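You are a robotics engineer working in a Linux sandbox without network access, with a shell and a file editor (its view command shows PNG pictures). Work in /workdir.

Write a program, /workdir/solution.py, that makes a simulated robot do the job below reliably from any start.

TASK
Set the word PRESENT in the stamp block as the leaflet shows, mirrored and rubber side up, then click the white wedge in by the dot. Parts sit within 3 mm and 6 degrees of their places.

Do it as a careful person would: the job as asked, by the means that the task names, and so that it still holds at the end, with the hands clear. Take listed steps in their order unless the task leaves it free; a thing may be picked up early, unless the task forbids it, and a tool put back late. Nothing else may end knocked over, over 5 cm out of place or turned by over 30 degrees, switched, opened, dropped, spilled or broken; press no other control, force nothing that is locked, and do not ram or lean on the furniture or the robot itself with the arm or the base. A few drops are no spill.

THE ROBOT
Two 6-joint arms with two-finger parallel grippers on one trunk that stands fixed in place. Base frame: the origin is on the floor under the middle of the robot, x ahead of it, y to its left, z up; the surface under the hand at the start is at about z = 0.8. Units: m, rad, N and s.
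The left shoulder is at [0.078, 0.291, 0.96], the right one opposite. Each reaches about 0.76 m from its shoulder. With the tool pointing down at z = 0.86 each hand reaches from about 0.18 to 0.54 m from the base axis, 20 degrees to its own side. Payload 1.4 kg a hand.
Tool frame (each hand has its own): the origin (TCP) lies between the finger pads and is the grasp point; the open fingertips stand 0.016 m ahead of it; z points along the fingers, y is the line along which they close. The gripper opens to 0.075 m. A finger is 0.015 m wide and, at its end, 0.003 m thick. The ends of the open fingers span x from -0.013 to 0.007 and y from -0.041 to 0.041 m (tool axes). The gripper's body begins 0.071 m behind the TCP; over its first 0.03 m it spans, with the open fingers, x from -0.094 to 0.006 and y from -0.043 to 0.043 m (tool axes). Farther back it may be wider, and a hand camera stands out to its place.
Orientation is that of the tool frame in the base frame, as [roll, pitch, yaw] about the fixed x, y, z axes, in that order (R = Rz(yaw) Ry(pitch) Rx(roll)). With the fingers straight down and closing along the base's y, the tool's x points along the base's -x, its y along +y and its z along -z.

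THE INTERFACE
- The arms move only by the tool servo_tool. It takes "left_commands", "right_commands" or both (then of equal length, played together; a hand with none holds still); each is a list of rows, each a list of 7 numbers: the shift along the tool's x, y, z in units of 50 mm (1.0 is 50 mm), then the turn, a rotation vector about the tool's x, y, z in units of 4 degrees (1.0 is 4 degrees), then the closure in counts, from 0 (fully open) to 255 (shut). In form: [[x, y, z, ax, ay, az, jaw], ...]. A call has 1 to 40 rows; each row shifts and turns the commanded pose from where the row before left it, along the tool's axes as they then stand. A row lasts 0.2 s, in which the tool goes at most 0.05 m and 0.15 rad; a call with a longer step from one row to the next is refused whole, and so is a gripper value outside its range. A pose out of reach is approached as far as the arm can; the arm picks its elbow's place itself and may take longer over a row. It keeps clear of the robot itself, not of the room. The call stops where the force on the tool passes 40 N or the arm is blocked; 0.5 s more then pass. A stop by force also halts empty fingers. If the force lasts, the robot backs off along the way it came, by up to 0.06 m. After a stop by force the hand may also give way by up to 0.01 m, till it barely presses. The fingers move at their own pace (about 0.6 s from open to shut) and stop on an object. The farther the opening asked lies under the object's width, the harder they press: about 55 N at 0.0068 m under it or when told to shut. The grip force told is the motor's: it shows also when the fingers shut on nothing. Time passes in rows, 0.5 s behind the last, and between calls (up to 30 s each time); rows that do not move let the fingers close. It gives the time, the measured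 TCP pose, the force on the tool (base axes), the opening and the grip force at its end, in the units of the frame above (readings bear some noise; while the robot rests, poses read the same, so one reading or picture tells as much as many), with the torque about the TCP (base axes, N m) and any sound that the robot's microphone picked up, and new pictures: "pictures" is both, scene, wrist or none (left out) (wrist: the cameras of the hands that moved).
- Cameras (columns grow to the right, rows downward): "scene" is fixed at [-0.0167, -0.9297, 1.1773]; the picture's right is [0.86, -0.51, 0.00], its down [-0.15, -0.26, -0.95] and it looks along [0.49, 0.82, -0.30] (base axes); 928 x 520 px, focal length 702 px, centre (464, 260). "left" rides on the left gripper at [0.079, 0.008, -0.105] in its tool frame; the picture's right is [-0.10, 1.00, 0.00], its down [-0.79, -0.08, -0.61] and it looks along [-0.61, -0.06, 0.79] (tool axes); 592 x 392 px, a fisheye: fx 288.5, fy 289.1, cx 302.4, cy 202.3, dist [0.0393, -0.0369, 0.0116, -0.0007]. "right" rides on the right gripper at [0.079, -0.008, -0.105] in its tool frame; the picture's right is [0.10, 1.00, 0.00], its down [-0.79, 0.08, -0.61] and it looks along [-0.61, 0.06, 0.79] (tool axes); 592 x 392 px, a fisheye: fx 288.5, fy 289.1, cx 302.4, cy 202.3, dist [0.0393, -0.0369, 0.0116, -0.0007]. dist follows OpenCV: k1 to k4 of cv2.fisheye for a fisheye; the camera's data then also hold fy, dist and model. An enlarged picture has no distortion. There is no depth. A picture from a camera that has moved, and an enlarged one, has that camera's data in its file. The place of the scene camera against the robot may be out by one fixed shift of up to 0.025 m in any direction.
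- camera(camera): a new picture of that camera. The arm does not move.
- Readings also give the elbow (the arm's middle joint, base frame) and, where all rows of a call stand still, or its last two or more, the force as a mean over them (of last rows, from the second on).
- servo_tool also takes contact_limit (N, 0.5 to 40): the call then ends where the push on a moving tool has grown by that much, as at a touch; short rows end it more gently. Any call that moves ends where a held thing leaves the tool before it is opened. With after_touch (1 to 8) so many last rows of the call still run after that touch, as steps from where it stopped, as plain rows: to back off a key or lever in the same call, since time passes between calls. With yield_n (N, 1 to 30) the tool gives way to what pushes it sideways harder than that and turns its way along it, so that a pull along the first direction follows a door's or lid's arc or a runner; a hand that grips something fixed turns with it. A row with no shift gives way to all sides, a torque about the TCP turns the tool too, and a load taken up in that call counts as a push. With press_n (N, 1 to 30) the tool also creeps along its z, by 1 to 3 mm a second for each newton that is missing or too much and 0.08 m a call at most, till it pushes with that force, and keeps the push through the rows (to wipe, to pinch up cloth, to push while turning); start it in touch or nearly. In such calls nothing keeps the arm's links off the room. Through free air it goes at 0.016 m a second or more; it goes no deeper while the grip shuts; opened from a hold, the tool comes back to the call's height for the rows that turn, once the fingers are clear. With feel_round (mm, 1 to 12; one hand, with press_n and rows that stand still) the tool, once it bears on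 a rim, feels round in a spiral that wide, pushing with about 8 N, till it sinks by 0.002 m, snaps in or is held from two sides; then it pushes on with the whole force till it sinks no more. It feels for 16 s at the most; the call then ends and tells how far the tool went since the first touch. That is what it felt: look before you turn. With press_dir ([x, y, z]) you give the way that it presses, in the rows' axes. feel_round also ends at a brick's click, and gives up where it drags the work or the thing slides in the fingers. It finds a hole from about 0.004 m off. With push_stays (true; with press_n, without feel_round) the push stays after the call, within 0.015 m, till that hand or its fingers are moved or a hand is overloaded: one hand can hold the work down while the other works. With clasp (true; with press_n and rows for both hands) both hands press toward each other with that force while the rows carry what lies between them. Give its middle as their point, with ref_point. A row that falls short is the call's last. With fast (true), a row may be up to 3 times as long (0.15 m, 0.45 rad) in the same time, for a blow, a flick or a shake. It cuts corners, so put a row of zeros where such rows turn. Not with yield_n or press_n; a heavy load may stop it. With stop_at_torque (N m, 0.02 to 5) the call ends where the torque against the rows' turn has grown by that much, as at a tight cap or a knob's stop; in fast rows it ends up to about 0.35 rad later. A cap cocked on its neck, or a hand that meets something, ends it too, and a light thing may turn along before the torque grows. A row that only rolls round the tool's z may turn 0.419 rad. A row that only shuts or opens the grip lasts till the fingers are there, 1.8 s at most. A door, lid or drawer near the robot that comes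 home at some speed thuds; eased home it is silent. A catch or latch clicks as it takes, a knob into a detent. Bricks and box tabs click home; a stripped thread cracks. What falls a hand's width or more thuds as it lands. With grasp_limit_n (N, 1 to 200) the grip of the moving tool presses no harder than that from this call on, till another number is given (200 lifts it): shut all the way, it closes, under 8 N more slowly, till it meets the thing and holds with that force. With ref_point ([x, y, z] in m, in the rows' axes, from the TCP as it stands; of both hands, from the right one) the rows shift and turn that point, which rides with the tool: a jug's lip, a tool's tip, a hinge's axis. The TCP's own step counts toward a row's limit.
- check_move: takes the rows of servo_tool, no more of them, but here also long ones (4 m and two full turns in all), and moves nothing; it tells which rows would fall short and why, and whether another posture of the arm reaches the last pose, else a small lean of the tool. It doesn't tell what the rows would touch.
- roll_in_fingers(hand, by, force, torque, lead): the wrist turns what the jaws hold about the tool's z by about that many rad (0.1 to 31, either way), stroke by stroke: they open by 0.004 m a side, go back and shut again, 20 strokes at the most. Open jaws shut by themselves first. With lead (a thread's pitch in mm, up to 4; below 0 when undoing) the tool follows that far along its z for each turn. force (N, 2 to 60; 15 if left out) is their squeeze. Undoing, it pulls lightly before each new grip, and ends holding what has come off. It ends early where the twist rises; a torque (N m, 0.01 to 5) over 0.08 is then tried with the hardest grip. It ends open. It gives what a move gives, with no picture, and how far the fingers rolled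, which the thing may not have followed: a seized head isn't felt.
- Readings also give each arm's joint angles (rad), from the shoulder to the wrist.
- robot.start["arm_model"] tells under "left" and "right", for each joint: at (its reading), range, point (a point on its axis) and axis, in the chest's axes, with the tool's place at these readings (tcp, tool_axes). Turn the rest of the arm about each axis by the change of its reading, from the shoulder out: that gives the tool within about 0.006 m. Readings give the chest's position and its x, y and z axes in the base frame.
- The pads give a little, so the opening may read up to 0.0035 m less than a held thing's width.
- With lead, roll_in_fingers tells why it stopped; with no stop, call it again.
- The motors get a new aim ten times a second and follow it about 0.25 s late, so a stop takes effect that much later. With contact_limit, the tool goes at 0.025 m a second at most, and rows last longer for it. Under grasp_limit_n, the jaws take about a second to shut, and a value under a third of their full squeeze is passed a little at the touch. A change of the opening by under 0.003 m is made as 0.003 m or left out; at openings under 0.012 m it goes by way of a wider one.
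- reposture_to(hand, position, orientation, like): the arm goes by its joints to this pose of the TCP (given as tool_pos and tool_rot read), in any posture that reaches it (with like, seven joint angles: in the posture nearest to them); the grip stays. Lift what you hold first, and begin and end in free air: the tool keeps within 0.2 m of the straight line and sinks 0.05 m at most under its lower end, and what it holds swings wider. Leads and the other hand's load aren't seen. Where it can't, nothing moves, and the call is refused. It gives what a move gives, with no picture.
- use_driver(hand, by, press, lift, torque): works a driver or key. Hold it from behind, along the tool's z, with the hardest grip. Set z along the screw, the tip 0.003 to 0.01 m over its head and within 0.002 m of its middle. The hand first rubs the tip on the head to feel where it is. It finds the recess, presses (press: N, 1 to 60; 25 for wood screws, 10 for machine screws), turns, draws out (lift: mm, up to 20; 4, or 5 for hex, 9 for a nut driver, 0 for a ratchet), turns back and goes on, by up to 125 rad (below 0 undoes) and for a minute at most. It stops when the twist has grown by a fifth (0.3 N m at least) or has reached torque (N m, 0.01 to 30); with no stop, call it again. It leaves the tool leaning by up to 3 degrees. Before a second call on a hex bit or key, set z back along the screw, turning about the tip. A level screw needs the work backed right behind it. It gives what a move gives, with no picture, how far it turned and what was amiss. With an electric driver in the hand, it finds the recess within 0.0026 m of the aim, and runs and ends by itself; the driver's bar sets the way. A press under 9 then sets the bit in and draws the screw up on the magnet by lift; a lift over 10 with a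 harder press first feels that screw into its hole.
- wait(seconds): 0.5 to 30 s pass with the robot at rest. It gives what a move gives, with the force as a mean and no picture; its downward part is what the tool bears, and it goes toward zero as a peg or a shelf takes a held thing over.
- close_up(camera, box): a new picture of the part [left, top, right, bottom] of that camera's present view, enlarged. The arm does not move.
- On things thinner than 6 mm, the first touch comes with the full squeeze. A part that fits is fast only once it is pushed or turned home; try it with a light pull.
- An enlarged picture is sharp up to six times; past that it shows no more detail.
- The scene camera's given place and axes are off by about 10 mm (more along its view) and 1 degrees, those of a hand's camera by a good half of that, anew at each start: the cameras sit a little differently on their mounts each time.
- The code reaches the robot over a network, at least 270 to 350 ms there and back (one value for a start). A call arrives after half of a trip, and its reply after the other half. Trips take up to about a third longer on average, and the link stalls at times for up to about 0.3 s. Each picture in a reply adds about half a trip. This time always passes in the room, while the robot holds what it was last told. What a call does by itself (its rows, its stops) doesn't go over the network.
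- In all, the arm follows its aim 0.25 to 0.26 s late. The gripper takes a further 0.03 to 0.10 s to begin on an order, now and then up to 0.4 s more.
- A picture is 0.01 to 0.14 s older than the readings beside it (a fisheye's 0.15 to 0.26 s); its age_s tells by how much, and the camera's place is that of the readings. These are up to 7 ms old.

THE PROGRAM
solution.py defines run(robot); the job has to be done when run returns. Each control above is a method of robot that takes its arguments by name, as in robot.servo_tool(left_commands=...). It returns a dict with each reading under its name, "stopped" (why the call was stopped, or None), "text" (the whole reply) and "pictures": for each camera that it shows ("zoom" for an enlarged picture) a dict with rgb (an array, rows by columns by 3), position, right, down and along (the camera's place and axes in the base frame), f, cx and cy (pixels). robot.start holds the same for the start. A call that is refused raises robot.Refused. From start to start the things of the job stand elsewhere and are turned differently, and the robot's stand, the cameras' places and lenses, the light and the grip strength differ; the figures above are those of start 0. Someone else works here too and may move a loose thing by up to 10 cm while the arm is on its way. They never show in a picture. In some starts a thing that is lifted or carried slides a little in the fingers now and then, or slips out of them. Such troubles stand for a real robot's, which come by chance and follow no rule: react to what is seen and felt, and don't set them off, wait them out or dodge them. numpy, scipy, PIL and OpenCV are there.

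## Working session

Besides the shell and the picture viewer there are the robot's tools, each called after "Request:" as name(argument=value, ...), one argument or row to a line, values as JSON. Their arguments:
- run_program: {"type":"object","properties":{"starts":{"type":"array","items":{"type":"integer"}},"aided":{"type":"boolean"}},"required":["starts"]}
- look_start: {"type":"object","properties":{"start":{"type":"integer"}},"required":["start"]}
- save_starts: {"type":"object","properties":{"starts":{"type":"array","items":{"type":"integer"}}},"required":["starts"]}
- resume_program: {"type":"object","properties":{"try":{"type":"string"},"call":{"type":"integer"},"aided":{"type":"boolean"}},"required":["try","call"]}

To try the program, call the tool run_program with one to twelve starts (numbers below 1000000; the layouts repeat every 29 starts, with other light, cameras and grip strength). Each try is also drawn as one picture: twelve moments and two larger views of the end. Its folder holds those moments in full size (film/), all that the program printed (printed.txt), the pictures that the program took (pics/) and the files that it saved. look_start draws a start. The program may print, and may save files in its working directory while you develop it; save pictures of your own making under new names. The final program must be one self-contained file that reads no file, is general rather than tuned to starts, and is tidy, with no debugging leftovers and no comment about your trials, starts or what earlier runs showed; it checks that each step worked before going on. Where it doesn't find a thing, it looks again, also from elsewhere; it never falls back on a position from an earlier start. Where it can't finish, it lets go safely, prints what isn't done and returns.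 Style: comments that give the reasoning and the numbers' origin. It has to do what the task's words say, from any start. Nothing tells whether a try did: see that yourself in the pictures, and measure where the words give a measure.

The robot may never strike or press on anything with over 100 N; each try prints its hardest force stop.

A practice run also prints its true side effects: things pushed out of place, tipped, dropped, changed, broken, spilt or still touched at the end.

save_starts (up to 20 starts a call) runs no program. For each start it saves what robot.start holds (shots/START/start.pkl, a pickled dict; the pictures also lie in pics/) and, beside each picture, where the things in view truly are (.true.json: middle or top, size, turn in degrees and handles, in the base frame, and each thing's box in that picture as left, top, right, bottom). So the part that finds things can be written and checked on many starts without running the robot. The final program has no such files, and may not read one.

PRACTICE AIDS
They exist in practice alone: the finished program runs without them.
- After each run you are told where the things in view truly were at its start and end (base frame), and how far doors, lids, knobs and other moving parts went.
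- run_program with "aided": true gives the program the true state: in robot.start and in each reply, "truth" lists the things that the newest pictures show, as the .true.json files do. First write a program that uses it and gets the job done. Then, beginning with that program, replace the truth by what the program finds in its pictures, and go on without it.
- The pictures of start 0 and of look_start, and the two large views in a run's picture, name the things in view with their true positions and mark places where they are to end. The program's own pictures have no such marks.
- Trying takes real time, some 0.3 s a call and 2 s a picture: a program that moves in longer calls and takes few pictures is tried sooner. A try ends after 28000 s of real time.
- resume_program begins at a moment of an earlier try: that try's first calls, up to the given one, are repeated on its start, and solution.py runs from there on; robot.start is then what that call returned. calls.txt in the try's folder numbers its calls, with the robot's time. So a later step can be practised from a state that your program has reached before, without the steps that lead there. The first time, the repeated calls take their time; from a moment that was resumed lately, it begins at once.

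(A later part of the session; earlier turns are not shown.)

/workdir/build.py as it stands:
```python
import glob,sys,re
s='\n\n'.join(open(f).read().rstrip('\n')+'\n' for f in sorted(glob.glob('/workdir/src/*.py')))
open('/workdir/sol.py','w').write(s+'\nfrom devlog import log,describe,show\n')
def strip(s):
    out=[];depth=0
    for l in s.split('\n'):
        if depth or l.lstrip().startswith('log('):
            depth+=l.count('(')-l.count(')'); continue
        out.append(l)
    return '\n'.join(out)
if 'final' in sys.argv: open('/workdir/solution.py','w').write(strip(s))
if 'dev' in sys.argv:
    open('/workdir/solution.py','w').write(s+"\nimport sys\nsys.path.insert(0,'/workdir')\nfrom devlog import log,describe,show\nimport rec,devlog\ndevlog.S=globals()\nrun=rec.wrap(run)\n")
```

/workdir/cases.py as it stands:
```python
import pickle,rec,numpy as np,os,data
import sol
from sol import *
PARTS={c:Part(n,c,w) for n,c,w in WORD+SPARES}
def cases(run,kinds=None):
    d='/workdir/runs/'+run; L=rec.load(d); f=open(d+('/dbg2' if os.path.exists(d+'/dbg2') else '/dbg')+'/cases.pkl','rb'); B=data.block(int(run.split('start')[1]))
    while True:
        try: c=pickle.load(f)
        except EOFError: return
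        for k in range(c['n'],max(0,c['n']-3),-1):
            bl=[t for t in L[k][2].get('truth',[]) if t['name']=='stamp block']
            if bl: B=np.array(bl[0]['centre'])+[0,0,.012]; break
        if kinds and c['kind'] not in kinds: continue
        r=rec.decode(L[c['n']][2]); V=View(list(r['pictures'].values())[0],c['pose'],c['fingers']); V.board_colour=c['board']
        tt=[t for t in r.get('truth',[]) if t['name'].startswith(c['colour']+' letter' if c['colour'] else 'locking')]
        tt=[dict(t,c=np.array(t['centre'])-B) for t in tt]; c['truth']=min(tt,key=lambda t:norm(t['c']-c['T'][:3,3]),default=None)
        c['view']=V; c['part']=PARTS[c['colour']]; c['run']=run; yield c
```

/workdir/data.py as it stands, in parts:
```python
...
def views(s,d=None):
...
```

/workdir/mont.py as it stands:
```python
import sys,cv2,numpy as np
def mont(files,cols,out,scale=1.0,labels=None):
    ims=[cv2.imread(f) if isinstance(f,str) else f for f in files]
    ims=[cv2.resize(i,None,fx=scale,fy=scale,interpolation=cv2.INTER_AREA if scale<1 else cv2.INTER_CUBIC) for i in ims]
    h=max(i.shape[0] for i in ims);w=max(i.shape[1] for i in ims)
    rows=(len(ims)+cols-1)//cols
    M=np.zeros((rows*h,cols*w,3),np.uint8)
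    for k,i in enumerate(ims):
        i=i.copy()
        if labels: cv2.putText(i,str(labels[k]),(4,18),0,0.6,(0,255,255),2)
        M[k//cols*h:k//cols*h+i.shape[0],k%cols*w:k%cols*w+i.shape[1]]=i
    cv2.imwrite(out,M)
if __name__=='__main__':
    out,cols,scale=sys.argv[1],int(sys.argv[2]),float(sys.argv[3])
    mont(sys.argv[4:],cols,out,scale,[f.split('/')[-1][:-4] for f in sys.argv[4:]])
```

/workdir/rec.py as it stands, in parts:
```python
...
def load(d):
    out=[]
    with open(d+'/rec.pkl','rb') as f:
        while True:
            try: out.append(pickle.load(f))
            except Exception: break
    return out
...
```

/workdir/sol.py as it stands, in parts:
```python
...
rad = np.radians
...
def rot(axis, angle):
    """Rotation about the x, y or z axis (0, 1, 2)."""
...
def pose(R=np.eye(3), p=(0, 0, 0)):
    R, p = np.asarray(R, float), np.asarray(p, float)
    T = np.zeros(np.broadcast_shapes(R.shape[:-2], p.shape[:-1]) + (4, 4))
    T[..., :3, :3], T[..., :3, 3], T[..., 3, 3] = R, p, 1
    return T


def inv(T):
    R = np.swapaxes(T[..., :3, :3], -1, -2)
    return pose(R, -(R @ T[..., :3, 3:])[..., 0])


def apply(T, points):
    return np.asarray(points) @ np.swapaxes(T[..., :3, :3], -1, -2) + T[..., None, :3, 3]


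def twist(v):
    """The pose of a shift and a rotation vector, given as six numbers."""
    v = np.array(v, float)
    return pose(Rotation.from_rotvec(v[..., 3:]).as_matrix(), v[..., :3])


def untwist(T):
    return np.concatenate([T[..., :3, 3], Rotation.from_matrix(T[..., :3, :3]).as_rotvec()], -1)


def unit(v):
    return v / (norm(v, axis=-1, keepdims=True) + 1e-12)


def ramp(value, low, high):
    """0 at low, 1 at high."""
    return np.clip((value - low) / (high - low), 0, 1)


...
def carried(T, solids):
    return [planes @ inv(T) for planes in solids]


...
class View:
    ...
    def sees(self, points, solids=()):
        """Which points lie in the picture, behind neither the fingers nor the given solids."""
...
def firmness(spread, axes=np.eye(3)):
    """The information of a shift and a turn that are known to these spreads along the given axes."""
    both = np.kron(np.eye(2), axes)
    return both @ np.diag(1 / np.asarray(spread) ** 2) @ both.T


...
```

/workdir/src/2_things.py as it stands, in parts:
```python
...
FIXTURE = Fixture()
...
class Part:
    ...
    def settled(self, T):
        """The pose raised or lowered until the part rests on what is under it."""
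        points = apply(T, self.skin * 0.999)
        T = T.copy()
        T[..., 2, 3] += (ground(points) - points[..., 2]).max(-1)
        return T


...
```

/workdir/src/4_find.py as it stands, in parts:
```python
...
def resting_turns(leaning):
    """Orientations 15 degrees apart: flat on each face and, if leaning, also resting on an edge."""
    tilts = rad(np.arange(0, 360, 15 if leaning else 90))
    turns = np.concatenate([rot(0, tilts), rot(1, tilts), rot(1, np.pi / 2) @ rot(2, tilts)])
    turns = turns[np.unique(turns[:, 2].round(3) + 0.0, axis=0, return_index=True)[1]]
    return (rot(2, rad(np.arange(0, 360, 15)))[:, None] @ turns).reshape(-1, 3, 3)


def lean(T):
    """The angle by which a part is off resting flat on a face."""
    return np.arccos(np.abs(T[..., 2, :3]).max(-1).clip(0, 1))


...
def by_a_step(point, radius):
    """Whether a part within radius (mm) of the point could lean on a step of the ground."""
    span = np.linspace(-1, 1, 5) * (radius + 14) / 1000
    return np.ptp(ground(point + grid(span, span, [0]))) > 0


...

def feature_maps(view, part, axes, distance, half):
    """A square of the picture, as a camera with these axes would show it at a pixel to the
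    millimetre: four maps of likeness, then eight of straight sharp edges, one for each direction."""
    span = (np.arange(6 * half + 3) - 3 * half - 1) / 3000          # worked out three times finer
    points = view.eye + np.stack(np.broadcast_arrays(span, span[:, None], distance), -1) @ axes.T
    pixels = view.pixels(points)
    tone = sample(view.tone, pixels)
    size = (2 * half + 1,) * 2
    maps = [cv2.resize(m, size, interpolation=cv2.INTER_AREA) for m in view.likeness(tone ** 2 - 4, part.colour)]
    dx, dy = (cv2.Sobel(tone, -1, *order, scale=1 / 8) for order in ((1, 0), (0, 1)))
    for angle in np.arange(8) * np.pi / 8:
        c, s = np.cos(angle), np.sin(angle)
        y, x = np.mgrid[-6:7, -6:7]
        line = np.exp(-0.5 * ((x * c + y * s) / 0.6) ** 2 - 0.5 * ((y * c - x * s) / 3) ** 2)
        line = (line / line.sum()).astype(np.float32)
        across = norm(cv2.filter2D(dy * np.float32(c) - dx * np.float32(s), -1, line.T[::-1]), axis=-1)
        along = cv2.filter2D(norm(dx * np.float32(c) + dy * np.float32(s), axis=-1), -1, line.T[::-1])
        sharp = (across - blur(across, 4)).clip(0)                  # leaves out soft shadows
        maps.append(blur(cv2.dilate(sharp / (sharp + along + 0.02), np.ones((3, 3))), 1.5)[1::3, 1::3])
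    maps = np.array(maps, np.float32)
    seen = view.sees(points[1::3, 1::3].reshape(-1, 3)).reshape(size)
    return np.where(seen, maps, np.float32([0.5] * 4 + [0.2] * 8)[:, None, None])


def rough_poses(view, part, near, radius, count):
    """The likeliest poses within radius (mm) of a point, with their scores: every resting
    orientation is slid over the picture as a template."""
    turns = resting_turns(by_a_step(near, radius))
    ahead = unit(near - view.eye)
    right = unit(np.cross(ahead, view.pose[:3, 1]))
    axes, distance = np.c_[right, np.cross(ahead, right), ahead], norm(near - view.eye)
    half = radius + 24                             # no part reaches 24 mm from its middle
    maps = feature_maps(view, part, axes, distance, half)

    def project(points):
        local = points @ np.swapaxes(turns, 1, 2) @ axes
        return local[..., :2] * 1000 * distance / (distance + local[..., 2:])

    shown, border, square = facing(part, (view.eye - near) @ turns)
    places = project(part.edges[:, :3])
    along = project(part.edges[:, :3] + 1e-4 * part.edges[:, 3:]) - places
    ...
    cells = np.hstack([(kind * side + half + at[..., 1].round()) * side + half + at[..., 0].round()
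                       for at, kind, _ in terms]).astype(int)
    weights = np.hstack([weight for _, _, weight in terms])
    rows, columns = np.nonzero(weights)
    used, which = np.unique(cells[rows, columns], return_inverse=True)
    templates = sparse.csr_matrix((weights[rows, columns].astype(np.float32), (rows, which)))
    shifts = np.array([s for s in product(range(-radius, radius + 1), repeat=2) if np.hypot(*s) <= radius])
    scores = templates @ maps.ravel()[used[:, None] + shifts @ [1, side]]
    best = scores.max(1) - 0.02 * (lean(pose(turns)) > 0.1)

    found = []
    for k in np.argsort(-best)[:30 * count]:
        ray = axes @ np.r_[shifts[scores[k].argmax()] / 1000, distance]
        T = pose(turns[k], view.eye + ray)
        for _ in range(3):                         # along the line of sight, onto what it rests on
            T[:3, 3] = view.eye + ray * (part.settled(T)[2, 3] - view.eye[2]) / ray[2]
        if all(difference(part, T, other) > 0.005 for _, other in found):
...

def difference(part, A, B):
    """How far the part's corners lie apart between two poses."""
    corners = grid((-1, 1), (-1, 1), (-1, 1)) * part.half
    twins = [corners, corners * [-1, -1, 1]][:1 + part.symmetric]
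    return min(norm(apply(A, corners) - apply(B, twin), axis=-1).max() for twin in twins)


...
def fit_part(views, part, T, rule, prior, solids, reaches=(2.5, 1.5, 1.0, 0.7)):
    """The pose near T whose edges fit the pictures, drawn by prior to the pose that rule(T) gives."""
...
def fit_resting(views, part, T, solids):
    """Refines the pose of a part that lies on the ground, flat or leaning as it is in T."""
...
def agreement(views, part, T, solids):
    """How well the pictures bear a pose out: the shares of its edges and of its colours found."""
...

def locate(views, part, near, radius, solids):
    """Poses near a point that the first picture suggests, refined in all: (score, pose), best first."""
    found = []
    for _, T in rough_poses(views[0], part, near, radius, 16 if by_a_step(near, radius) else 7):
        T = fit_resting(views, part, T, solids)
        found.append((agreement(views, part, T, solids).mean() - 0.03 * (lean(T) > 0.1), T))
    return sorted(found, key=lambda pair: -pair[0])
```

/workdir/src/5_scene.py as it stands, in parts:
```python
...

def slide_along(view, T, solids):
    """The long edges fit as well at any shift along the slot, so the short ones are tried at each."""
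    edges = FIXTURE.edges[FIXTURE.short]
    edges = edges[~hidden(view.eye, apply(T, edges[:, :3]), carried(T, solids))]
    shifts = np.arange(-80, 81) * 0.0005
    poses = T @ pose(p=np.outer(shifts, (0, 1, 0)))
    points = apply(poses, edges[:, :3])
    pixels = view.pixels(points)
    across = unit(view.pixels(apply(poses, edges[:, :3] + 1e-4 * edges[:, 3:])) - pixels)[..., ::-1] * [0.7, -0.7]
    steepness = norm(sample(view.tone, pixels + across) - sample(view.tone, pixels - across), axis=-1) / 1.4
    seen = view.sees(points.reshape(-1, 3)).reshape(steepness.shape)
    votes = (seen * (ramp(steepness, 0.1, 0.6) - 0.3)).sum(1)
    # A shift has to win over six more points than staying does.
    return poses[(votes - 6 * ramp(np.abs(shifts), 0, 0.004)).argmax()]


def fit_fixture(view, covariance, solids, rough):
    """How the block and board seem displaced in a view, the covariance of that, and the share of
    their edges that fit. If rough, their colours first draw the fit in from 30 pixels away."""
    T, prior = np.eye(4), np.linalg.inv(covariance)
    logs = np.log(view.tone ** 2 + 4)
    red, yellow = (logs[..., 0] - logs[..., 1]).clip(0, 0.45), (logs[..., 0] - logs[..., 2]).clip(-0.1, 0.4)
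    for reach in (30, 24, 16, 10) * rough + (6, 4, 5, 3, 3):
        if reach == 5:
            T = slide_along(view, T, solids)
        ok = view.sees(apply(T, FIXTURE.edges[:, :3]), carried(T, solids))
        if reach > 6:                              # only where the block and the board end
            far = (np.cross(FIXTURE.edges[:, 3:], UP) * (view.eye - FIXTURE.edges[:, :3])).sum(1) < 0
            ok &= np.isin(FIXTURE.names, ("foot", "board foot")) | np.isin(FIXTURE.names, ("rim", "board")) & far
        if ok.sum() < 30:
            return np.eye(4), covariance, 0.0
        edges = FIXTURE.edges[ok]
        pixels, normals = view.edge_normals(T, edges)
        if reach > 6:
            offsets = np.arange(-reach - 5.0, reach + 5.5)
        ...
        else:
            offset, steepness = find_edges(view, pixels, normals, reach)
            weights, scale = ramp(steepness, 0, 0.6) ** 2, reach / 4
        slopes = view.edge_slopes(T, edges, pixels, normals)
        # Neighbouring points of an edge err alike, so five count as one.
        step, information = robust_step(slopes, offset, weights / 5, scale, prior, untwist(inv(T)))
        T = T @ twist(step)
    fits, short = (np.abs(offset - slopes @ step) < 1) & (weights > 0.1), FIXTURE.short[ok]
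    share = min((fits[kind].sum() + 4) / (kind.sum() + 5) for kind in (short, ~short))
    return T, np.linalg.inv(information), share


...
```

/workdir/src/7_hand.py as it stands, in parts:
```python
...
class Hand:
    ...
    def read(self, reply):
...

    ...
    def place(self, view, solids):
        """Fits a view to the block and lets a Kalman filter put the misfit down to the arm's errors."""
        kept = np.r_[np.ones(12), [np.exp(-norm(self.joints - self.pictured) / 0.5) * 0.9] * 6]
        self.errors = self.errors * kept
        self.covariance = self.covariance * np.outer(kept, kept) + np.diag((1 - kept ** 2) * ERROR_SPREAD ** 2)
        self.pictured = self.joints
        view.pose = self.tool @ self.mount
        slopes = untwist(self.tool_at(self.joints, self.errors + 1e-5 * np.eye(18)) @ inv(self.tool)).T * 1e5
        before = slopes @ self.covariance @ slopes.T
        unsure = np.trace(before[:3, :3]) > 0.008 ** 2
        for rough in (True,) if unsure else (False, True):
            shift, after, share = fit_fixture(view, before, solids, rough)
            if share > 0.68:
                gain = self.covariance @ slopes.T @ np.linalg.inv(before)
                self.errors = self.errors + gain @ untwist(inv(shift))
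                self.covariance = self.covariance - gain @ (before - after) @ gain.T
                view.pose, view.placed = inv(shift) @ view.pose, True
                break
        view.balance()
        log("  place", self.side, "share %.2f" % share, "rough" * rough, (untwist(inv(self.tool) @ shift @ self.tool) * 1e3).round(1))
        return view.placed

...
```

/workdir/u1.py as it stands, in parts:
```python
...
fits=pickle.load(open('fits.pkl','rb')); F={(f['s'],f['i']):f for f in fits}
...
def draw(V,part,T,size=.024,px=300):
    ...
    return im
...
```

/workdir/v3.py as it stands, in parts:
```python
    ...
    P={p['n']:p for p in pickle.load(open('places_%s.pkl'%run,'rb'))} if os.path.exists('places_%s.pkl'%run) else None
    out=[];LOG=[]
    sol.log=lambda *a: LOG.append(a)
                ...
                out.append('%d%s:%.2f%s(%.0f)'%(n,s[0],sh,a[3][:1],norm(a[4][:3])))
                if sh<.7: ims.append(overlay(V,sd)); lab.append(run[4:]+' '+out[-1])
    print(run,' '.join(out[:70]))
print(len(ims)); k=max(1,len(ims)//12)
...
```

View /workdir/m1.png

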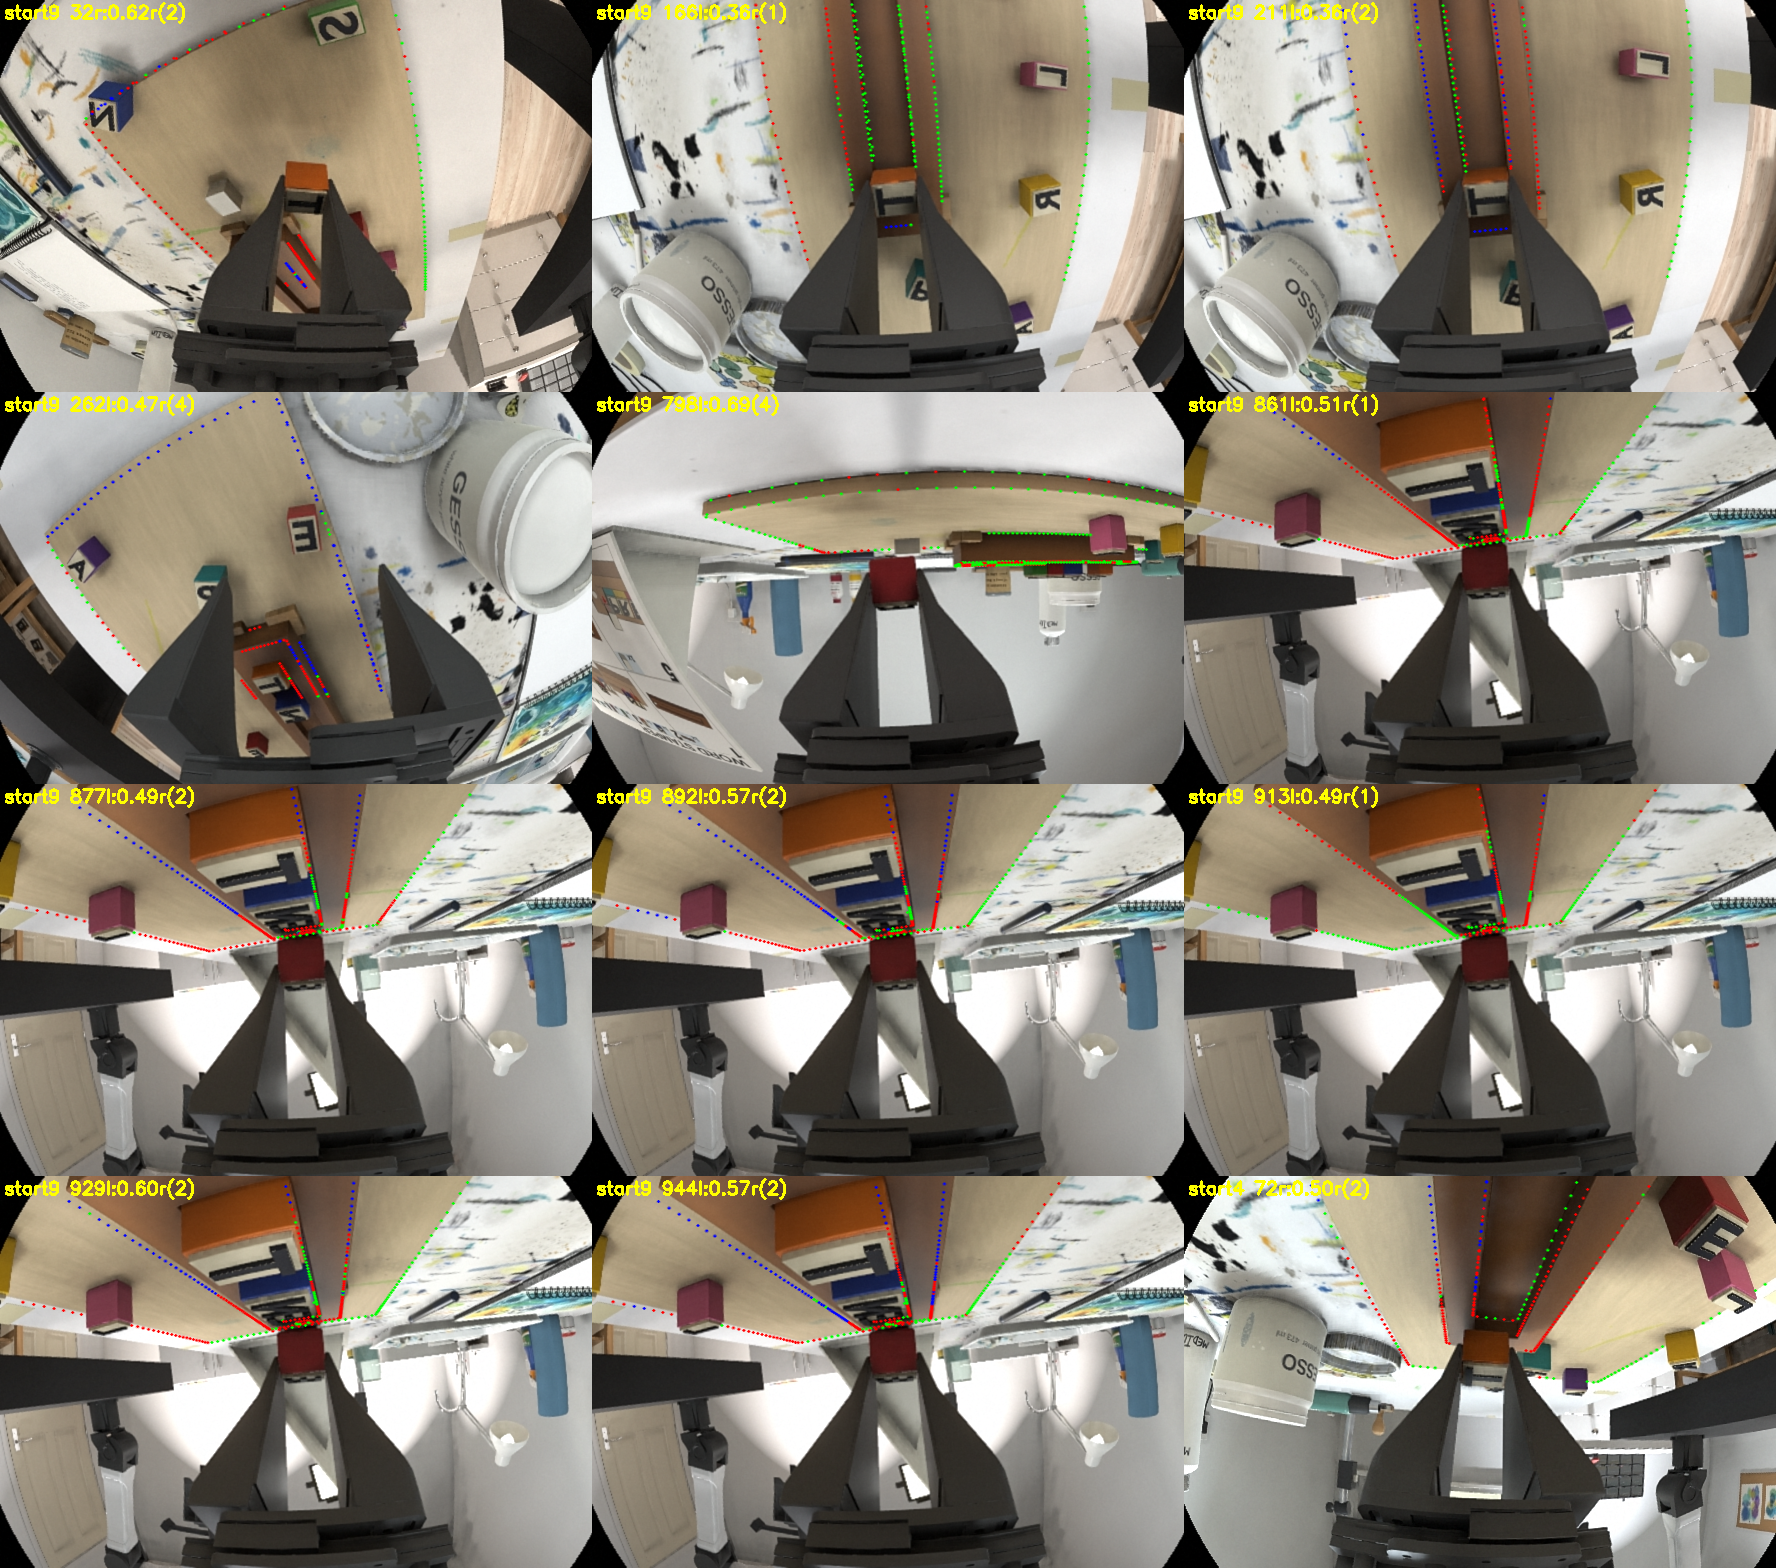

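```bash
cd /workdir && python3 - <<'E'
p='src/5_scene.py'; s=open(p).read()
s=s.replace('''def slide_along(view, T, solids):
    """The long edges fit as well at any shift along the slot, so the short ones are tried at each."""''','''def slide_along(view, T, solids, spread):
    """The long edges fit as well at any shift along the slot, so the short ones are tried at each."""''')
s=s.replace('''    # A shift has to win over six more points than staying does.
    return poses[(votes - 6 * ramp(np.abs(shifts), 0, 0.004)).argmax()]''','''    # A shift has to win six points more than staying does, and yet more if it is beyond the spread.
    return poses[(votes - 6 * ramp(np.abs(shifts), 0, 0.004) - 0.15 * (shifts / spread) ** 2).argmax()]''')
s=s.replace('''def fit_fixture(view, covariance, solids, rough):
    """How the block and board seem displaced in a view, the covariance of that, and the share of
    their edges that fit. If rough, their colours first draw the fit in from 30 pixels away."""''','''def fit_fixture(view, covariance, solids, rough, ends):
    """How the block and board seem displaced in a view, the covariance of that, and the share of
    their edges that fit. If rough, their colours first draw the fit in from 30 pixels away.
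    Without ends, only the edges along the slot are used."""''')
s=s.replace('''        if reach == 5:
            T = slide_along(view, T, solids)
        ok = view.sees(apply(T, FIXTURE.edges[:, :3]), carried(T, solids))
''','''        if reach == 5 and ends:
            T = slide_along(view, T, solids, np.sqrt(covariance[1, 1]))
        ok = view.sees(apply(T, FIXTURE.edges[:, :3]), carried(T, solids)) & (ends | ~FIXTURE.short)
''')
s=s.replace("share = min((fits[kind].sum() + 4) / (kind.sum() + 5) for kind in (short, ~short))","share = min((fits[kind].sum() + 4) / (kind.sum() + 5) for kind in (short, ~short))")
open(p,'w').write(s)

p='src/7_hand.py'; s=open(p).read()
s=s.replace('''        for rough in (True,) if unsure else (False, True):
            shift, after, share = fit_fixture(view, before, solids, rough)''','''        for rough, ends in [(True, True)] if unsure else [(False, True), (True, True), (False, False)]:
            shift, after, share = fit_fixture(view, before, solids, rough, ends)''')
s=s.replace('''"rough" * rough, (untwist''','''"rough" * rough + "long" * (not ends), (untwist''')
open(p,'w').write(s)

p='src/4_find.py'; s=open(p).read()
s=s.replace("def feature_maps(view, part, axes, distance, half):","def feature_maps(view, part, axes, distance, half, solids):")
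s=s.replace("seen = view.sees(points[1::3, 1::3].reshape(-1, 3)).reshape(size)","seen = view.sees(points[1::3, 1::3].reshape(-1, 3), solids).reshape(size)")
s=s.replace('''def rough_poses(view, part, near, radius, count):
    """The likeliest poses within radius (mm) of a point, with their scores: every resting
    orientation is slid over the picture as a template."""
    turns = resting_turns(by_a_step(near, radius))
''','''def rough_poses(view, part, turns, near, radius, solids=()):
    """Slides the part in each orientation over the picture as a template, within radius (mm) of a
    point. Gives each one's best score and pose; how far off it is, this cannot tell."""
''')
s=s.replace("maps = feature_maps(view, part, axes, distance, half)","maps = feature_maps(view, part, axes, distance, half, solids)")
a=s.index("    best = scores.max(1) - 0.02"); b=s.index("def difference")
s=s[:a]+'''    rays = np.c_[shifts[scores.argmax(1)] / 1000, np.full(len(turns), distance)] @ axes.T
    return scores.max(1), pose(turns, view.eye + rays)


'''+s[b:]
a=s.index("def locate(")
s=s[:a]+'''def locate(views, part, near, radius, solids):
    """Resting poses near a point that the first picture suggests, refined in all: (score, pose), best first."""
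    leaning, eye = by_a_step(near, radius), views[0].eye
    scores, poses = rough_poses(views[0], part, resting_turns(leaning), near, radius)
    starts, found = [], []
    for T in poses[np.argsort(0.02 * (lean(poses) > 0.1) - scores)[:400]]:
        ray = T[:3, 3] - eye
        for _ in range(3):                         # along the line of sight, onto what it rests on
            T[:3, 3] = eye + ray * (part.settled(T)[2, 3] - eye[2]) / ray[2]
        if all(difference(part, T, other) > 0.005 for other in starts):
            starts.append(T)
            T = fit_resting(views, part, T, solids)
            found.append((agreement(views, part, T, solids).mean() - 0.03 * (lean(T) > 0.1), T))
            if len(found) == (16 if leaning else 7):
                break
    return sorted(found, key=lambda pair: -pair[0])


def locate_held(view, part, tool, held, solids):
    """How well a held part's edges fit and its pose in the tool frame, given where it was before."""
    def refine(start, spread, reaches):
        T = fit_part([view], part, start, lambda _: start, firmness(spread, tool[:3, :3]), solids, reaches)
        return agreement([view], part, T, solids)[0], inv(tool) @ T

    before = tool @ held
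    stayed = refine(before, (0.0005, 0.0005, 0.0005, 0.01, 0.015, 0.01), (1.2, 0.7, 0.7))
    # Between flat pads it can only slide along them and turn about the line of closing.
    play = 0.02 if np.abs(held[1, :3]).max() > 0.97 else 0.15
    turns = (tool @ pose(rot(1, rad(np.arange(-60, 61, 6)))) @ held)[:, :3, :3]
    scores, poses = rough_poses(view, part, turns, before[:3, 3], 10, solids)
    slid = max((refine(T, (0.003, 0.001, 0.003, play, 0.1, play), (2, 1.5, 1, 0.7, 0.7))
                for T in [before, *poses[np.argsort(-scores)[:5]]]), key=lambda pair: pair[0])
    return slid if slid[0] > stayed[0] + 0.05 else stayed
'''
open(p,'w').write(s)
E
python3 build.py; cat > u8.py <<'E'
from cases import *
from devlog import describe
from u1 import draw
from mont import mont
import sys,time
rng=np.random.default_rng(0)
ims=[];lab=[]; first=None
for c in cases(sys.argv[1]):
    V,part,tool=c['view'],c['part'],c['tool']
    if c['kind']=='check_place':
        h=inv(tool)@c['T']; h[1,3]=0; k=np.abs(h[1,:3]).argmax(); sq=twist(np.r_[0,0,0,np.cross(h[:3,k]*np.sign(h[1,k]),(0,1,0))]); h[:3,:3]=sq[:3,:3]@h[:3,:3]; held=h; print(); continue
    if c['kind']!='check_load' or not c['truth']: continue
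    if c['n']>int(sys.argv[3]): break
    if c['n']<int(sys.argv[2]): continue
    solids=c['solids'] if sys.argv[1].endswith('4') else FIXTURE.solids
    t0=time.time(); sc,new=locate_held(V,part,tool,held,solids); t0=time.time()-t0; T=tool@new
    p=twist((rng.uniform(-.004,.004),0,rng.uniform(-.004,.004),0,0,0))@new@pose(new[:3,:3].T@rot(1,rng.uniform(-.4,.4))@new[:3,:3]); sc2,n2=locate_held(V,part,tool,p,solids)
    print(c['n'],part.name,'%.2f'%sc,(untwist(new@inv(held))*1e3).round(1)[[4]],((new-held)[:3,3]*1e3).round(1),'err',((T[:3,3]-c['truth']['c'])*1e3).round(1),'%.1f'%(np.degrees(np.arccos(T[2,2]))-c['truth']['tilt']),'| %.2f %.1f'%(sc2,difference(part,n2,new)*1e3),'%.2fs'%t0)
    held=new
    ims.append(draw(V,part,T,px=250)); lab.append(c['n'])
mont(ims[::max(1,len(ims)//24)][:24],6,'m1.png',1,lab[::max(1,len(ims)//24)])
E
python3 u8.py 009_start4 0 450
```

```text
32 T 0.83 [20.5] [-1.   0.2 -0.9] err [-0.9  1.6 -0.8] 1.4 | 0.87 1.3 0.23s
35 T 0.74 [5.2] [ 0.  -0.  -0.1] err [-0.9  4.7 -0.7] -1.1 | 0.50 19.1 0.22s
39 T 0.81 [4.1] [ 0.1 -0.   0. ] err [-0.2  2.4  0.1] -1.7 | 0.81 0.4 0.24s
43 T 0.76 [3.6] [ 0.   0.  -0.1] err [-0.7  3.4  0. ] -1.3 | 0.76 0.3 0.21s
48 T 0.76 [2.3] [ 0. -0. -0.] err [-0.8  1.9  0.2] -1.8 | 0.80 2.0 0.21s
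51 T 0.60 [1.7] [ 0.1  0.  -0. ] err [-0.6  2.1  0.1] -1.8 | 0.59 0.8 0.20s
54 T 0.84 [-2.1] [-0. -0. -0.] err [-0.9  2.7  0.3] -2.1 | 0.85 0.6 0.20s
58 T 0.68 [0.4] [ 0. -0. -0.] err [-0.7  2.4 -0.1] -1.7 | 0.68 6.5 0.20s
63 T 0.77 [-2.9] [-0.1 -0.  -0. ] err [-0.7  1.5  0.3] -1.4 | 0.50 27.4 0.19s
68 T 0.72 [-0.1] [ 0.1 -0.   0. ] err [-0.3  0.7 -0.7] 1.8 | 0.53 20.0 0.20s
73 T 0.78 [2.] [-0.  0. -0.] err [-1.2  2.9  0.2] -1.6 | 0.80 1.3 0.19s
79 T 0.80 [2.1] [ 0. -0. -0.] err [-1.3  1.5 -0.1] -2.3 | 0.82 0.8 0.21s
83 T 0.73 [-0.6] [0. 0. 0.] err [-1.3  3.  -0.3] -1.7 | 0.72 0.8 0.20s
88 T 0.70 [0.1] [-0. -0. -0.] err [0.4 2.6 0.4] -2.3 | 0.72 0.3 0.19s
92 T 0.80 [-1.4] [-0. -0.  0.] err [-0.   2.6  0.9] -2.1 | 0.83 0.7 0.19s
97 T 0.73 [1.3] [ 0.1  0.  -0. ] err [0.4 0.6 0.1] -1.6 | 0.66 4.9 0.22s
100 T 0.75 [0.1] [ 0. -0.  0.] err [-0.5  1.5  0.7] -1.6 | 0.60 20.5 0.22s
105 T 0.75 [45.1] [ 2.5  0.1 -2.7] err [-0.5 -0.6  0.6] -4.6 | 0.75 0.3 0.21s
109 T 0.86 [-61.8] [-1.9 -0.1  1.5] err [0.  0.7 0.3] -0.9 | 0.86 0.1 0.21s


129 T 0.85 [11.3] [-3.7  0.3  0.1] err [ 0.8 -0.9 -0.4] -0.3 | 0.85 0.5 0.21s
132 T 0.83 [1.6] [-0.  0.  0.] err [0.3 0.4 0.5] -1.2 | 0.84 0.2 0.22s
136 T 0.83 [-0.3] [-0. -0.  0.] err [0.4 0.6 0.7] -0.8 | 0.83 0.4 0.21s
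139 T 0.83 [-0.2] [-0. -0.  0.] err [0.4 0.6 1.1] -1.6 | 0.81 1.3 0.21s
142 T 0.76 [-8.4] [-0.2  0.  -0. ] err [0.3 0.4 1. ] -0.6 | 0.78 1.2 0.21s
145 T 0.75 [1.1] [ 0.1 -0.   0.1] err [0.4 0.3 1. ] -0.9 | 0.73 2.0 0.20s


163 N 0.84 [26.6] [-0.7  0.1 -3.3] err [1.4 0.8 0.5] 1.5 | 0.84 0.1 0.24s
166 N 0.83 [-3.6] [ 0.   0.  -0.1] err [0.1 4.  0.3] -0.8 | 0.85 0.5 0.22s
171 N 0.82 [-0.2] [ 0.1  0.  -0.1] err [0.2 3.4 0.5] -0.9 | 0.83 0.3 0.22s
176 N 0.83 [0.] [ 0.   0.  -0.1] err [-0.2  2.6 -0. ] -1.3 | 0.83 0.2 0.22s
182 N 0.80 [-0.4] [ 0.  -0.  -0.1] err [0.  3.3 0.4] -1.4 | 0.82 0.7 0.22s
187 N 0.84 [0.5] [ 0.1 -0.  -0. ] err [-0.5  3.7  0.1] -1.7 | 0.84 0.1 0.22s
192 N 0.83 [0.2] [ 0.   0.  -0.1] err [-0.3  2.8  0.5] -1.6 | 0.82 0.1 0.24s
197 N 0.84 [-0.5] [ 0. -0. -0.] err [-0.3  1.9  0.3] -1.5 | 0.83 0.5 0.23s
202 N 0.80 [-0.3] [ 0.  0. -0.] err [0.1 2.7 0.1] -0.9 | 0.82 0.2 0.24s
208 N 0.83 [-0.5] [-0. -0.  0.] err [0.3 1.2 0.6] -1.2 | 0.83 0.2 0.25s
213 N 0.83 [-0.3] [-0.  0. -0.] err [0.2 0.9 0.7] -0.8 | 0.83 0.2 0.26s
218 N 0.83 [-0.1] [ 0. -0.  0.] err [-0.5  1.8  0.7] -1.1 | 0.83 0.3 0.24s
223 N 0.80 [1.2] [ 0. -0. -0.] err [-0.2  2.8  0.7] -1.5 | 0.80 0.2 0.25s
228 N 0.83 [0.7] [ 0.1  0.  -0.1] err [ 0.1  2.1 -0.1] -1.8 | 0.83 0.4 0.25s
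233 N 0.83 [-0.1] [-0. -0. -0.] err [0.1 2.8 0.1] -1.0 | 0.82 0.3 0.25s
238 N 0.83 [-0.1] [ 0.  0. -0.] err [ 0.2  1.7 -0. ] -1.3 | 0.83 0.0 0.24s
242 N 0.87 [-3.1] [-0.1 -0.   0. ] err [-0.1  0.3 -0.5] -1.0 | 0.87 0.1 0.24s


262 N 0.85 [13.4] [-0.6  0.3  4.9] err [ 0.3 -0.5 -0.8] 0.4 | 0.84 0.2 0.24s
265 N 0.82 [0.1] [-0.  0. -0.] err [ 0.8 -0.1  0.9] 1.0 | 0.82 0.2 0.24s
272 N 0.80 [0.2] [ 0. -0. -0.] err [ 0.7 -0.5  0. ] 1.2 | 0.80 0.2 0.21s
277 N 0.79 [-1.] [-0. -0.  0.] err [ 0.7 -0.5 -0.3] 1.1 | 0.79 0.6 0.23s
282 N 0.77 [-0.5] [-0. -0.  0.] err [ 0.7 -0.1  0.7] 1.0 | 0.78 0.6 0.24s
287 N 0.79 [0.1] [-0. -0.  0.] err [ 0.7 -0.5 -0.1] 1.0 | 0.80 0.4 0.24s
292 N 0.47 [5.1] [-0.1 -0.1 -0. ] err [0.2 0.1 0.5] 1.1 | 0.51 5.2 0.25s
295 N 0.73 [-22.3] [-1.1 -0.1  1.3] err [ 0.1 -2.  -1. ] -0.6 | 0.68 1.4 0.23s


312 E 0.90 [11.7] [1.9 0.3 2.3] err [ 0.1  0.6 -0. ] -0.7 | 0.90 0.2 0.21s
315 E 0.82 [2.7] [ 0.1  0.1 -0. ] err [ 0.  -0.1  0.1] -0.4 | 0.83 0.9 0.22s
320 E 0.67 [3.7] [ 0.1 -0.  -0. ] err [ 0.4 -0.   0.1] -0.9 | 0.66 2.2 0.25s
324 E 0.73 [27.9] [ 0.5  0.1 -0.3] err [0.  0.6 0.5] -2.2 | 0.68 0.2 0.24s
326 E 0.74 [3.4] [ 0.2  0.1 -0.3] err [0.1 0.9 0.7] -2.4 | 0.63 6.8 0.23s
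331 E 0.74 [-1.6] [ 0. -0. -0.] err [0.4 0.9 0.5] -2.4 | 0.78 1.1 0.23s
336 E 0.75 [-0.6] [ 0. -0. -0.] err [0.1 0.4 1.1] -2.1 | 0.76 0.6 0.23s
341 E 0.66 [-1.] [-0.  0.  0.] err [0.6 1.1 0.7] -2.1 | 0.66 0.4 0.24s
344 E 0.74 [1.5] [-0. -0. -0.] err [0.3 1.4 0.5] -2.8 | 0.74 0.4 0.23s
347 E 0.76 [-0.6] [ 0.1 -0.   0. ] err [0.  0.4 0.9] -1.4 | 0.77 0.2 0.23s
350 E 0.77 [0.6] [ 0.  0. -0.] err [-0.1  1.4  1.4] -1.9 | 0.78 0.7 0.24s


373 S 0.86 [12.7] [-1.   0.2 -0.8] err [-0.1  2.  -0.3] 0.9 | 0.86 0.4 0.22s
376 S 0.86 [6.3] [ 0.1 -0.  -0.1] err [-0.9  1.9 -0.6] 1.3 | 0.86 0.3 0.24s
383 S 0.83 [2.7] [ 0.1  0.  -0.1] err [-0.3  1.3  0.2] 1.9 | 0.83 2.2 0.24s
388 S 0.70 [-1.] [-0.1  0.1 -0. ] err [-0.5  3.5 -0.2] -1.0 | 0.72 1.7 0.23s
392 S 0.81 [1.9] [ 0.1 -0.  -0. ] err [-0.4  0.9 -0.1] 1.9 | 0.81 1.5 0.21s
397 S 0.75 [0.] [ 0.  -0.1 -0. ] err [-0.   0.9 -0.2] -1.3 | 0.76 0.6 0.20s
400 S 0.54 [-0.6] [ 0.  0. -0.] err [-0.4  1.3  0.2] -1.4 | 0.58 5.3 0.23s
403 S 0.58 [-0.9] [ 0.  0. -0.] err [-0.3  0.8  0.3] 1.2 | 0.58 0.2 0.22s
406 S 0.54 [0.2] [ 0.  0. -0.] err [-0.3  1.5  0.2] -1.8 | 0.55 1.6 0.23s


424 E 0.82 [29.9] [-3.6  0.2 -3.7] err [1.6 0.1 0.2] 1.4 | 0.82 0.1 0.21s
427 E 0.74 [1.8] [ 0.  -0.  -0.1] err [-0.3 -1.1  0.3] -1.5 | 0.78 0.7 0.23s


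448 E 0.88 [8.8] [0.6 0.1 0.4] err [-0.7  0.3  1. ] 0.5 | 0.89 0.8 0.23s
```

```bash
cd /workdir && python3 - <<'E'
s=open('v3.py').read()
s=s.replace("out=[];LOG=[]","out=[];LOG=[];NP={}").replace("                if sh<.7:","                NP[n]=V.pose\n                if sh<.7:").replace("    print(run,","    pickle.dump(NP,open('np_%s.pkl'%run,'wb')); print(run,")
open('v3.py','w').write(s)
s=open('u8.py').read()
s=s.replace("    if c['kind']=='check_place':","    D=NP[c['n']-1]@inv(V.pose); V.pose=NP[c['n']-1]; tool=D@tool; c['T']=D@c['T']\n    if c['kind']=='check_place':").replace("ims=[];lab","NP=pickle.load(open('np_%s.pkl'%sys.argv[1],'rb')); ims=[];lab")
s=s.replace("print(c['n'],part.name,","print(c['n'],c['side'][0],part.name,")
open('u8.py','w').write(s)
p='src/4_find.py'; s=open(p).read()
s=s.replace('''    slid = max((refine(T, (0.003, 0.001, 0.003, play, 0.1, play), (2, 1.5, 1, 0.7, 0.7))
                for T in [before, *poses[np.argsort(-scores)[:5]]]), key=lambda pair: pair[0])''','''    starts = [before, *poses[np.argsort(-scores)[:4]]]
    if stayed[0] < 0.7:                            # the block's colour can mislead the template
        aside = unit(np.cross(tool[:3, 1], view.eye - before[:3, 3]))
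        starts += [pose(turns[k], before[:3, 3] + shift * aside) for k in (6, 8, 10, 12, 14) for shift in (-0.004, 0, 0.004)]
    slid = max((refine(T, (0.003, 0.001, 0.003, play, 0.1, play), (2, 1.5, 1, 0.7, 0.7)) for T in starts),
               key=lambda pair: pair[0])''')
open(p,'w').write(s)
E
python3 build.py; python3 v3.py 009_start4 009_start9 | cut -c1-1400; python3 u8.py 009_start4 0 250 | awk 'NR%2'; python3 u8.py 009_start9 0 700 | awk 'NR%3==0'
```

```text
009_start4 11r:0.89r(8) 13l:0.93(4) 16r:0.91r(4) 18r:0.95(3) 21r:0.88(1) 25r:0.73(1) 31r:0.90(2) 34r:0.80l(2) 38r:0.82(2) 42r:0.80(2) 47r:0.86(1) 50r:0.79(1) 53r:0.88(1) 57r:0.89(1) 62r:0.91(1) 67r:0.86(0) 72r:0.80l(1) 78r:0.76(2) 82r:0.83(1) 87r:0.82(0) 91r:0.82(2) 96r:0.79(1) 99r:0.68(1) 104r:0.86(1) 108r:0.87(1) 114r:0.93(1) 118l:0.92(5) 122l:0.95(2) 128l:0.92(2) 131l:0.91(2) 135l:0.88(3) 138l:0.88(1) 141l:0.90(0) 144l:0.90(1) 150r:0.88(1) 153r:0.90(3) 157r:0.96(1) 162r:0.91(0) 165r:0.89(1) 170r:0.88(0) 175r:0.88(1) 181r:0.88(0) 186r:0.89(1) 191r:0.88(0) 196r:0.89(1) 201r:0.89(1) 207r:0.86(1) 212r:0.86(0) 217r:0.88(0) 222r:0.82(0) 227r:0.89(1) 232r:0.88(1) 237r:0.88(1) 241r:0.94(1) 247r:0.96(0) 251l:0.92(2) 255l:0.95(2) 261l:0.92(1) 264l:0.90(2) 271l:0.88(2) 276l:0.91(1) 281l:0.91(1) 286l:0.90(0) 291l:0.84(3) 294l:0.90(1) 299l:0.89(2) 302l:0.94(2) 306l:0.91(1) 311l:0.92(2) 314l:0.92(2)
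009_start9 11r:0.87r(9) 13l:0.94(5) 15l:0.95r(15) 18r:0.95r(10) 20r:0.90(1) 23r:0.75(4) 27r:0.73(1) 32r:0.80l(1) 35r:0.94(2) 42r:0.90(2) 46l:0.96(1) 51l:0.31l(0) 54l:0.97r(7) 58r:0.88(1) 62l:0.75r(4) 66l:0.73r(2) 72r:0.84(1) 75r:0.91(1) 77r:0.96(2) 81l:0.95r(7) 86l:0.92(2) 90r:0.93(1) 93r:0.86(1) 97l:0.80l(3) 103r:0.83(1) 106r:0.87(1) 109r:0.80(1) 112r:0.92(0) 116r:0.90(2) 123r:0.91(1) 126r:0.78(3) 133r:0.95(1) 137l:0.91(4) 142l:0.79(2) 145l:0.74(1) 149l:0.81(2) 156l:0.74(1) 159l:0.77(2) 166l:0.80l(1) 171l:0.80l(2) 177l:0.80l(1) 180l:0.80l(0) 185l:0.89(2) 190l:0.92(1) 195l:0.90(1) 200l:0.90(1) 205l:0.92(1) 208l:0.89(1) 211l:0.80l(2) 217r:0.87(1) 220r:0.78(1) 224r:0.86(1) 230r:0.95(2) 233r:0.81(3) 239r:0.90(1) 242r:0.93(1) 245r:0.93(1) 251l:0.24l(1) 254l:0.69(3) 257l:0.36l(3) 262l:0.78l(3) 265l:0.80(5) 269l:0.75(3) 276l:0.82(1) 279l:0.81(2) 286l:0.89(4) 291l:0.89(1) 296l:0.89(2) 301l:0.90(1) 306l:0.91(2)
5

32 r T 0.83 [20.5] [-1.   0.2 -0.9] err [-0.9  1.6 -0.8] 1.4 | 0.87 1.3 0.20s
39 r T 0.81 [4.1] [ 0.1 -0.   0. ] err [-0.2  2.3  0.1] -1.7 | 0.81 0.1 0.19s
48 r T 0.76 [2.3] [ 0. -0. -0.] err [-0.8  1.8  0.2] -1.8 | 0.80 1.9 0.19s
54 r T 0.84 [-2.1] [-0. -0. -0.] err [-0.9  2.5  0.3] -2.1 | 0.85 0.9 0.18s
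63 r T 0.77 [-2.9] [-0.1 -0.  -0. ] err [-0.7  1.3  0.3] -1.4 | 0.76 0.1 0.20s
73 r T 0.78 [2.] [-0.  0. -0.] err [-1.2  3.7  0.2] -1.6 | 0.80 1.3 0.21s
83 r T 0.73 [-0.6] [0. 0. 0.] err [-1.3  2.9 -0.3] -1.7 | 0.73 0.7 0.21s
92 r T 0.80 [-1.4] [-0. -0.  0.] err [-0.   2.5  0.9] -2.1 | 0.83 0.7 0.18s
100 r T 0.75 [0.1] [ 0. -0.  0.] err [-0.5  1.5  0.7] -1.6 | 0.74 0.7 0.18s
109 r T 0.86 [-64.1] [-1.9 -0.1  1.5] err [0.  0.7 0.4] -0.7 | 0.86 0.1 0.45s

132 l T 0.84 [1.6] [-0.  0.  0.] err [0.3 0.4 0.5] -1.2 | 0.84 0.4 0.19s
139 l T 0.83 [-0.2] [-0. -0.  0.] err [0.4 0.6 1.1] -1.6 | 0.81 1.3 0.17s
145 l T 0.75 [1.1] [ 0.1 -0.   0.1] err [0.4 0.3 0.9] -0.9 | 0.73 2.2 0.18s

166 r N 0.84 [-1.3] [ 0.   0.  -0.1] err [0.1 3.8 0.3] -0.8 | 0.85 0.5 0.19s
176 r N 0.83 [0.4] [ 0.1  0.  -0.1] err [-0.2  2.5 -0. ] -1.3 | 0.84 0.1 0.20s
187 r N 0.83 [0.6] [ 0.1 -0.  -0. ] err [-0.5  3.6  0.1] -1.7 | 0.84 0.1 0.22s
197 r N 0.84 [-0.4] [ 0. -0. -0.] err [-0.3  1.8  0.3] -1.5 | 0.84 0.5 0.23s
208 r N 0.83 [-0.5] [-0. -0.  0.] err [0.3 1.1 0.6] -1.2 | 0.84 0.3 0.22s
218 r N 0.83 [-0.] [ 0. -0.  0.] err [-0.5  1.7  0.7] -1.1 | 0.83 0.3 0.23s
228 r N 0.83 [0.7] [ 0.1  0.  -0.1] err [ 0.1  2.  -0. ] -1.8 | 0.84 0.3 0.22s
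238 r N 0.83 [-0.2] [ 0.  0. -0.] err [ 0.2  1.6 -0. ] -1.3 | 0.83 0.0 0.19s

33 r T 0.87 [1.4] [-2.8  0.3 -2.2] err [-0.4  1.8 -0.3] 1.0 | 0.87 0.6 0.37s


124 r T 0.74 [3.8] [-2.3  0.4 -1.5] err [-1.   0.4 -1.6] 0.7 | 0.73 0.5 0.38s

160 l T 0.73 [1.7] [ 0.1 -0.  -0.1] err [-0.1  6.7 -2.2] -0.4 | 0.73 0.5 0.16s
178 l T 0.72 [0.] [ 0.   0.  -0.1] err [ 0.2  4.8 -1.8] 0.7 | 0.76 1.9 0.16s
191 l T 0.73 [-0.1] [ 0.   0.  -0.1] err [-0.2  2.  -1.3] 0.5 | 0.77 1.6 0.18s
206 l T 0.75 [-0.1] [ 0.  0. -0.] err [-0.1  1.2 -1.8] 0.7 | 0.77 1.7 0.20s

234 r N 0.78 [11.] [-0.  -0.1 -0.2] err [-0.6  0.7  1. ] 0.5 | 0.77 1.5 0.19s
246 r N 0.61 [-7.2] [-0.1  0.  -0. ] err [-0.   1.5  0.7] 0.4 | 0.62 0.7 0.43s
277 l E 0.87 [-1.3] [-3.6  0.1 -3.4] err [0.5 1.8 0.9] 0.7 | 0.87 0.5 0.40s
292 l E 0.75 [1.5] [ 0. -0.  0.] err [ 0.4 -1.7  0.3] -1.4 | 0.73 0.3 0.14s
307 l E 0.75 [1.6] [-0.  0. -0.] err [-0.6 -0.9  0.4] -1.2 | 0.75 0.3 0.14s
323 l E 0.75 [0.5] [ 0. -0.  0.] err [ 0.8 -0.9  0.5] -1.6 | 0.75 0.3 0.14s
339 l E 0.76 [5.] [ 0.   0.  -0.1] err [-0.1 -1.1  0.6] -1.1 | 0.76 0.1 0.15s
354 l E 0.75 [1.7] [ 0. -0. -0.] err [ 0.1 -1.   0.6] -1.6 | 0.74 0.5 0.15s
370 l E 0.75 [0.8] [ 0. -0. -0.] err [ 0.1 -0.8  0.6] -1.7 | 0.75 0.1 0.16s
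385 l E 0.75 [2.7] [ 0. -0. -0.] err [ 0.2 -1.   0.4] -1.3 | 0.74 0.5 0.17s

418 l E 0.73 [3.2] [ 0.  0. -0.] err [-0.3 -1.1  0.1] -1.6 | 0.73 0.2 0.15s
433 l E 0.80 [1.8] [ 0. -0. -0.] err [-0.3 -0.2  0.1] -1.6 | 0.83 0.2 0.16s
449 l E 0.80 [0.8] [ 0. -0. -0.] err [-0.6 -0.7  0.2] -1.4 | 0.80 0.1 0.15s
464 l E 0.80 [1.5] [ 0. -0. -0.] err [ 0.5 -1.1  0.1] -1.8 | 0.82 0.4 0.15s
480 l E 0.79 [0.6] [ 0.  0. -0.] err [ 0.6 -0.5  0.3] -2.0 | 0.80 0.1 0.14s
496 l E 0.80 [0.5] [-0.1 -0.   0. ] err [ 0.6 -0.5  0.4] -1.6 | 0.80 0.6 0.15s
511 l E 0.72 [3.9] [ 0.1 -0.  -0. ] err [-0.3 -0.3  0.6] -1.4 | 0.76 2.0 0.15s

541 l E 0.76 [2.2] [-0.   0.  -0.1] err [-0.1 -0.9 -0.3] -1.4 | 0.77 0.1 0.16s
558 l E 0.81 [3.1] [ 0. -0. -0.] err [ 0.4  0.  -0.1] -2.2 | 0.82 0.5 0.15s
574 l E 0.81 [0.7] [ 0. -0. -0.] err [-0.5 -1.   0.2] -2.3 | 0.84 0.3 0.16s
589 l E 0.81 [0.9] [ 0. -0. -0.] err [-0.5 -1.2  0.1] -2.2 | 0.81 0.3 0.17s
605 l E 0.82 [1.5] [ 0.  0. -0.] err [ 0.9 -0.5  0.2] -2.0 | 0.83 0.2 0.16s
620 l E 0.82 [1.1] [ 0. -0. -0.] err [-0.1 -0.7  0.2] -1.6 | 0.84 0.3 0.15s
636 l E 0.83 [0.4] [ 0. -0. -0.] err [ 0.3 -1.   0.2] -2.0 | 0.83 0.4 0.15s
650 l E 0.82 [-1.3] [-0.  0. -0.] err [ 0.6 -1.  -0.7] -1.8 | 0.81 0.2 0.15s

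698 r E 0.85 [3.1] [ 0.1 -0.1 -0.1] err [-0.1  1.2  0.7] -1.8 | 0.84 0.9 0.16s
```

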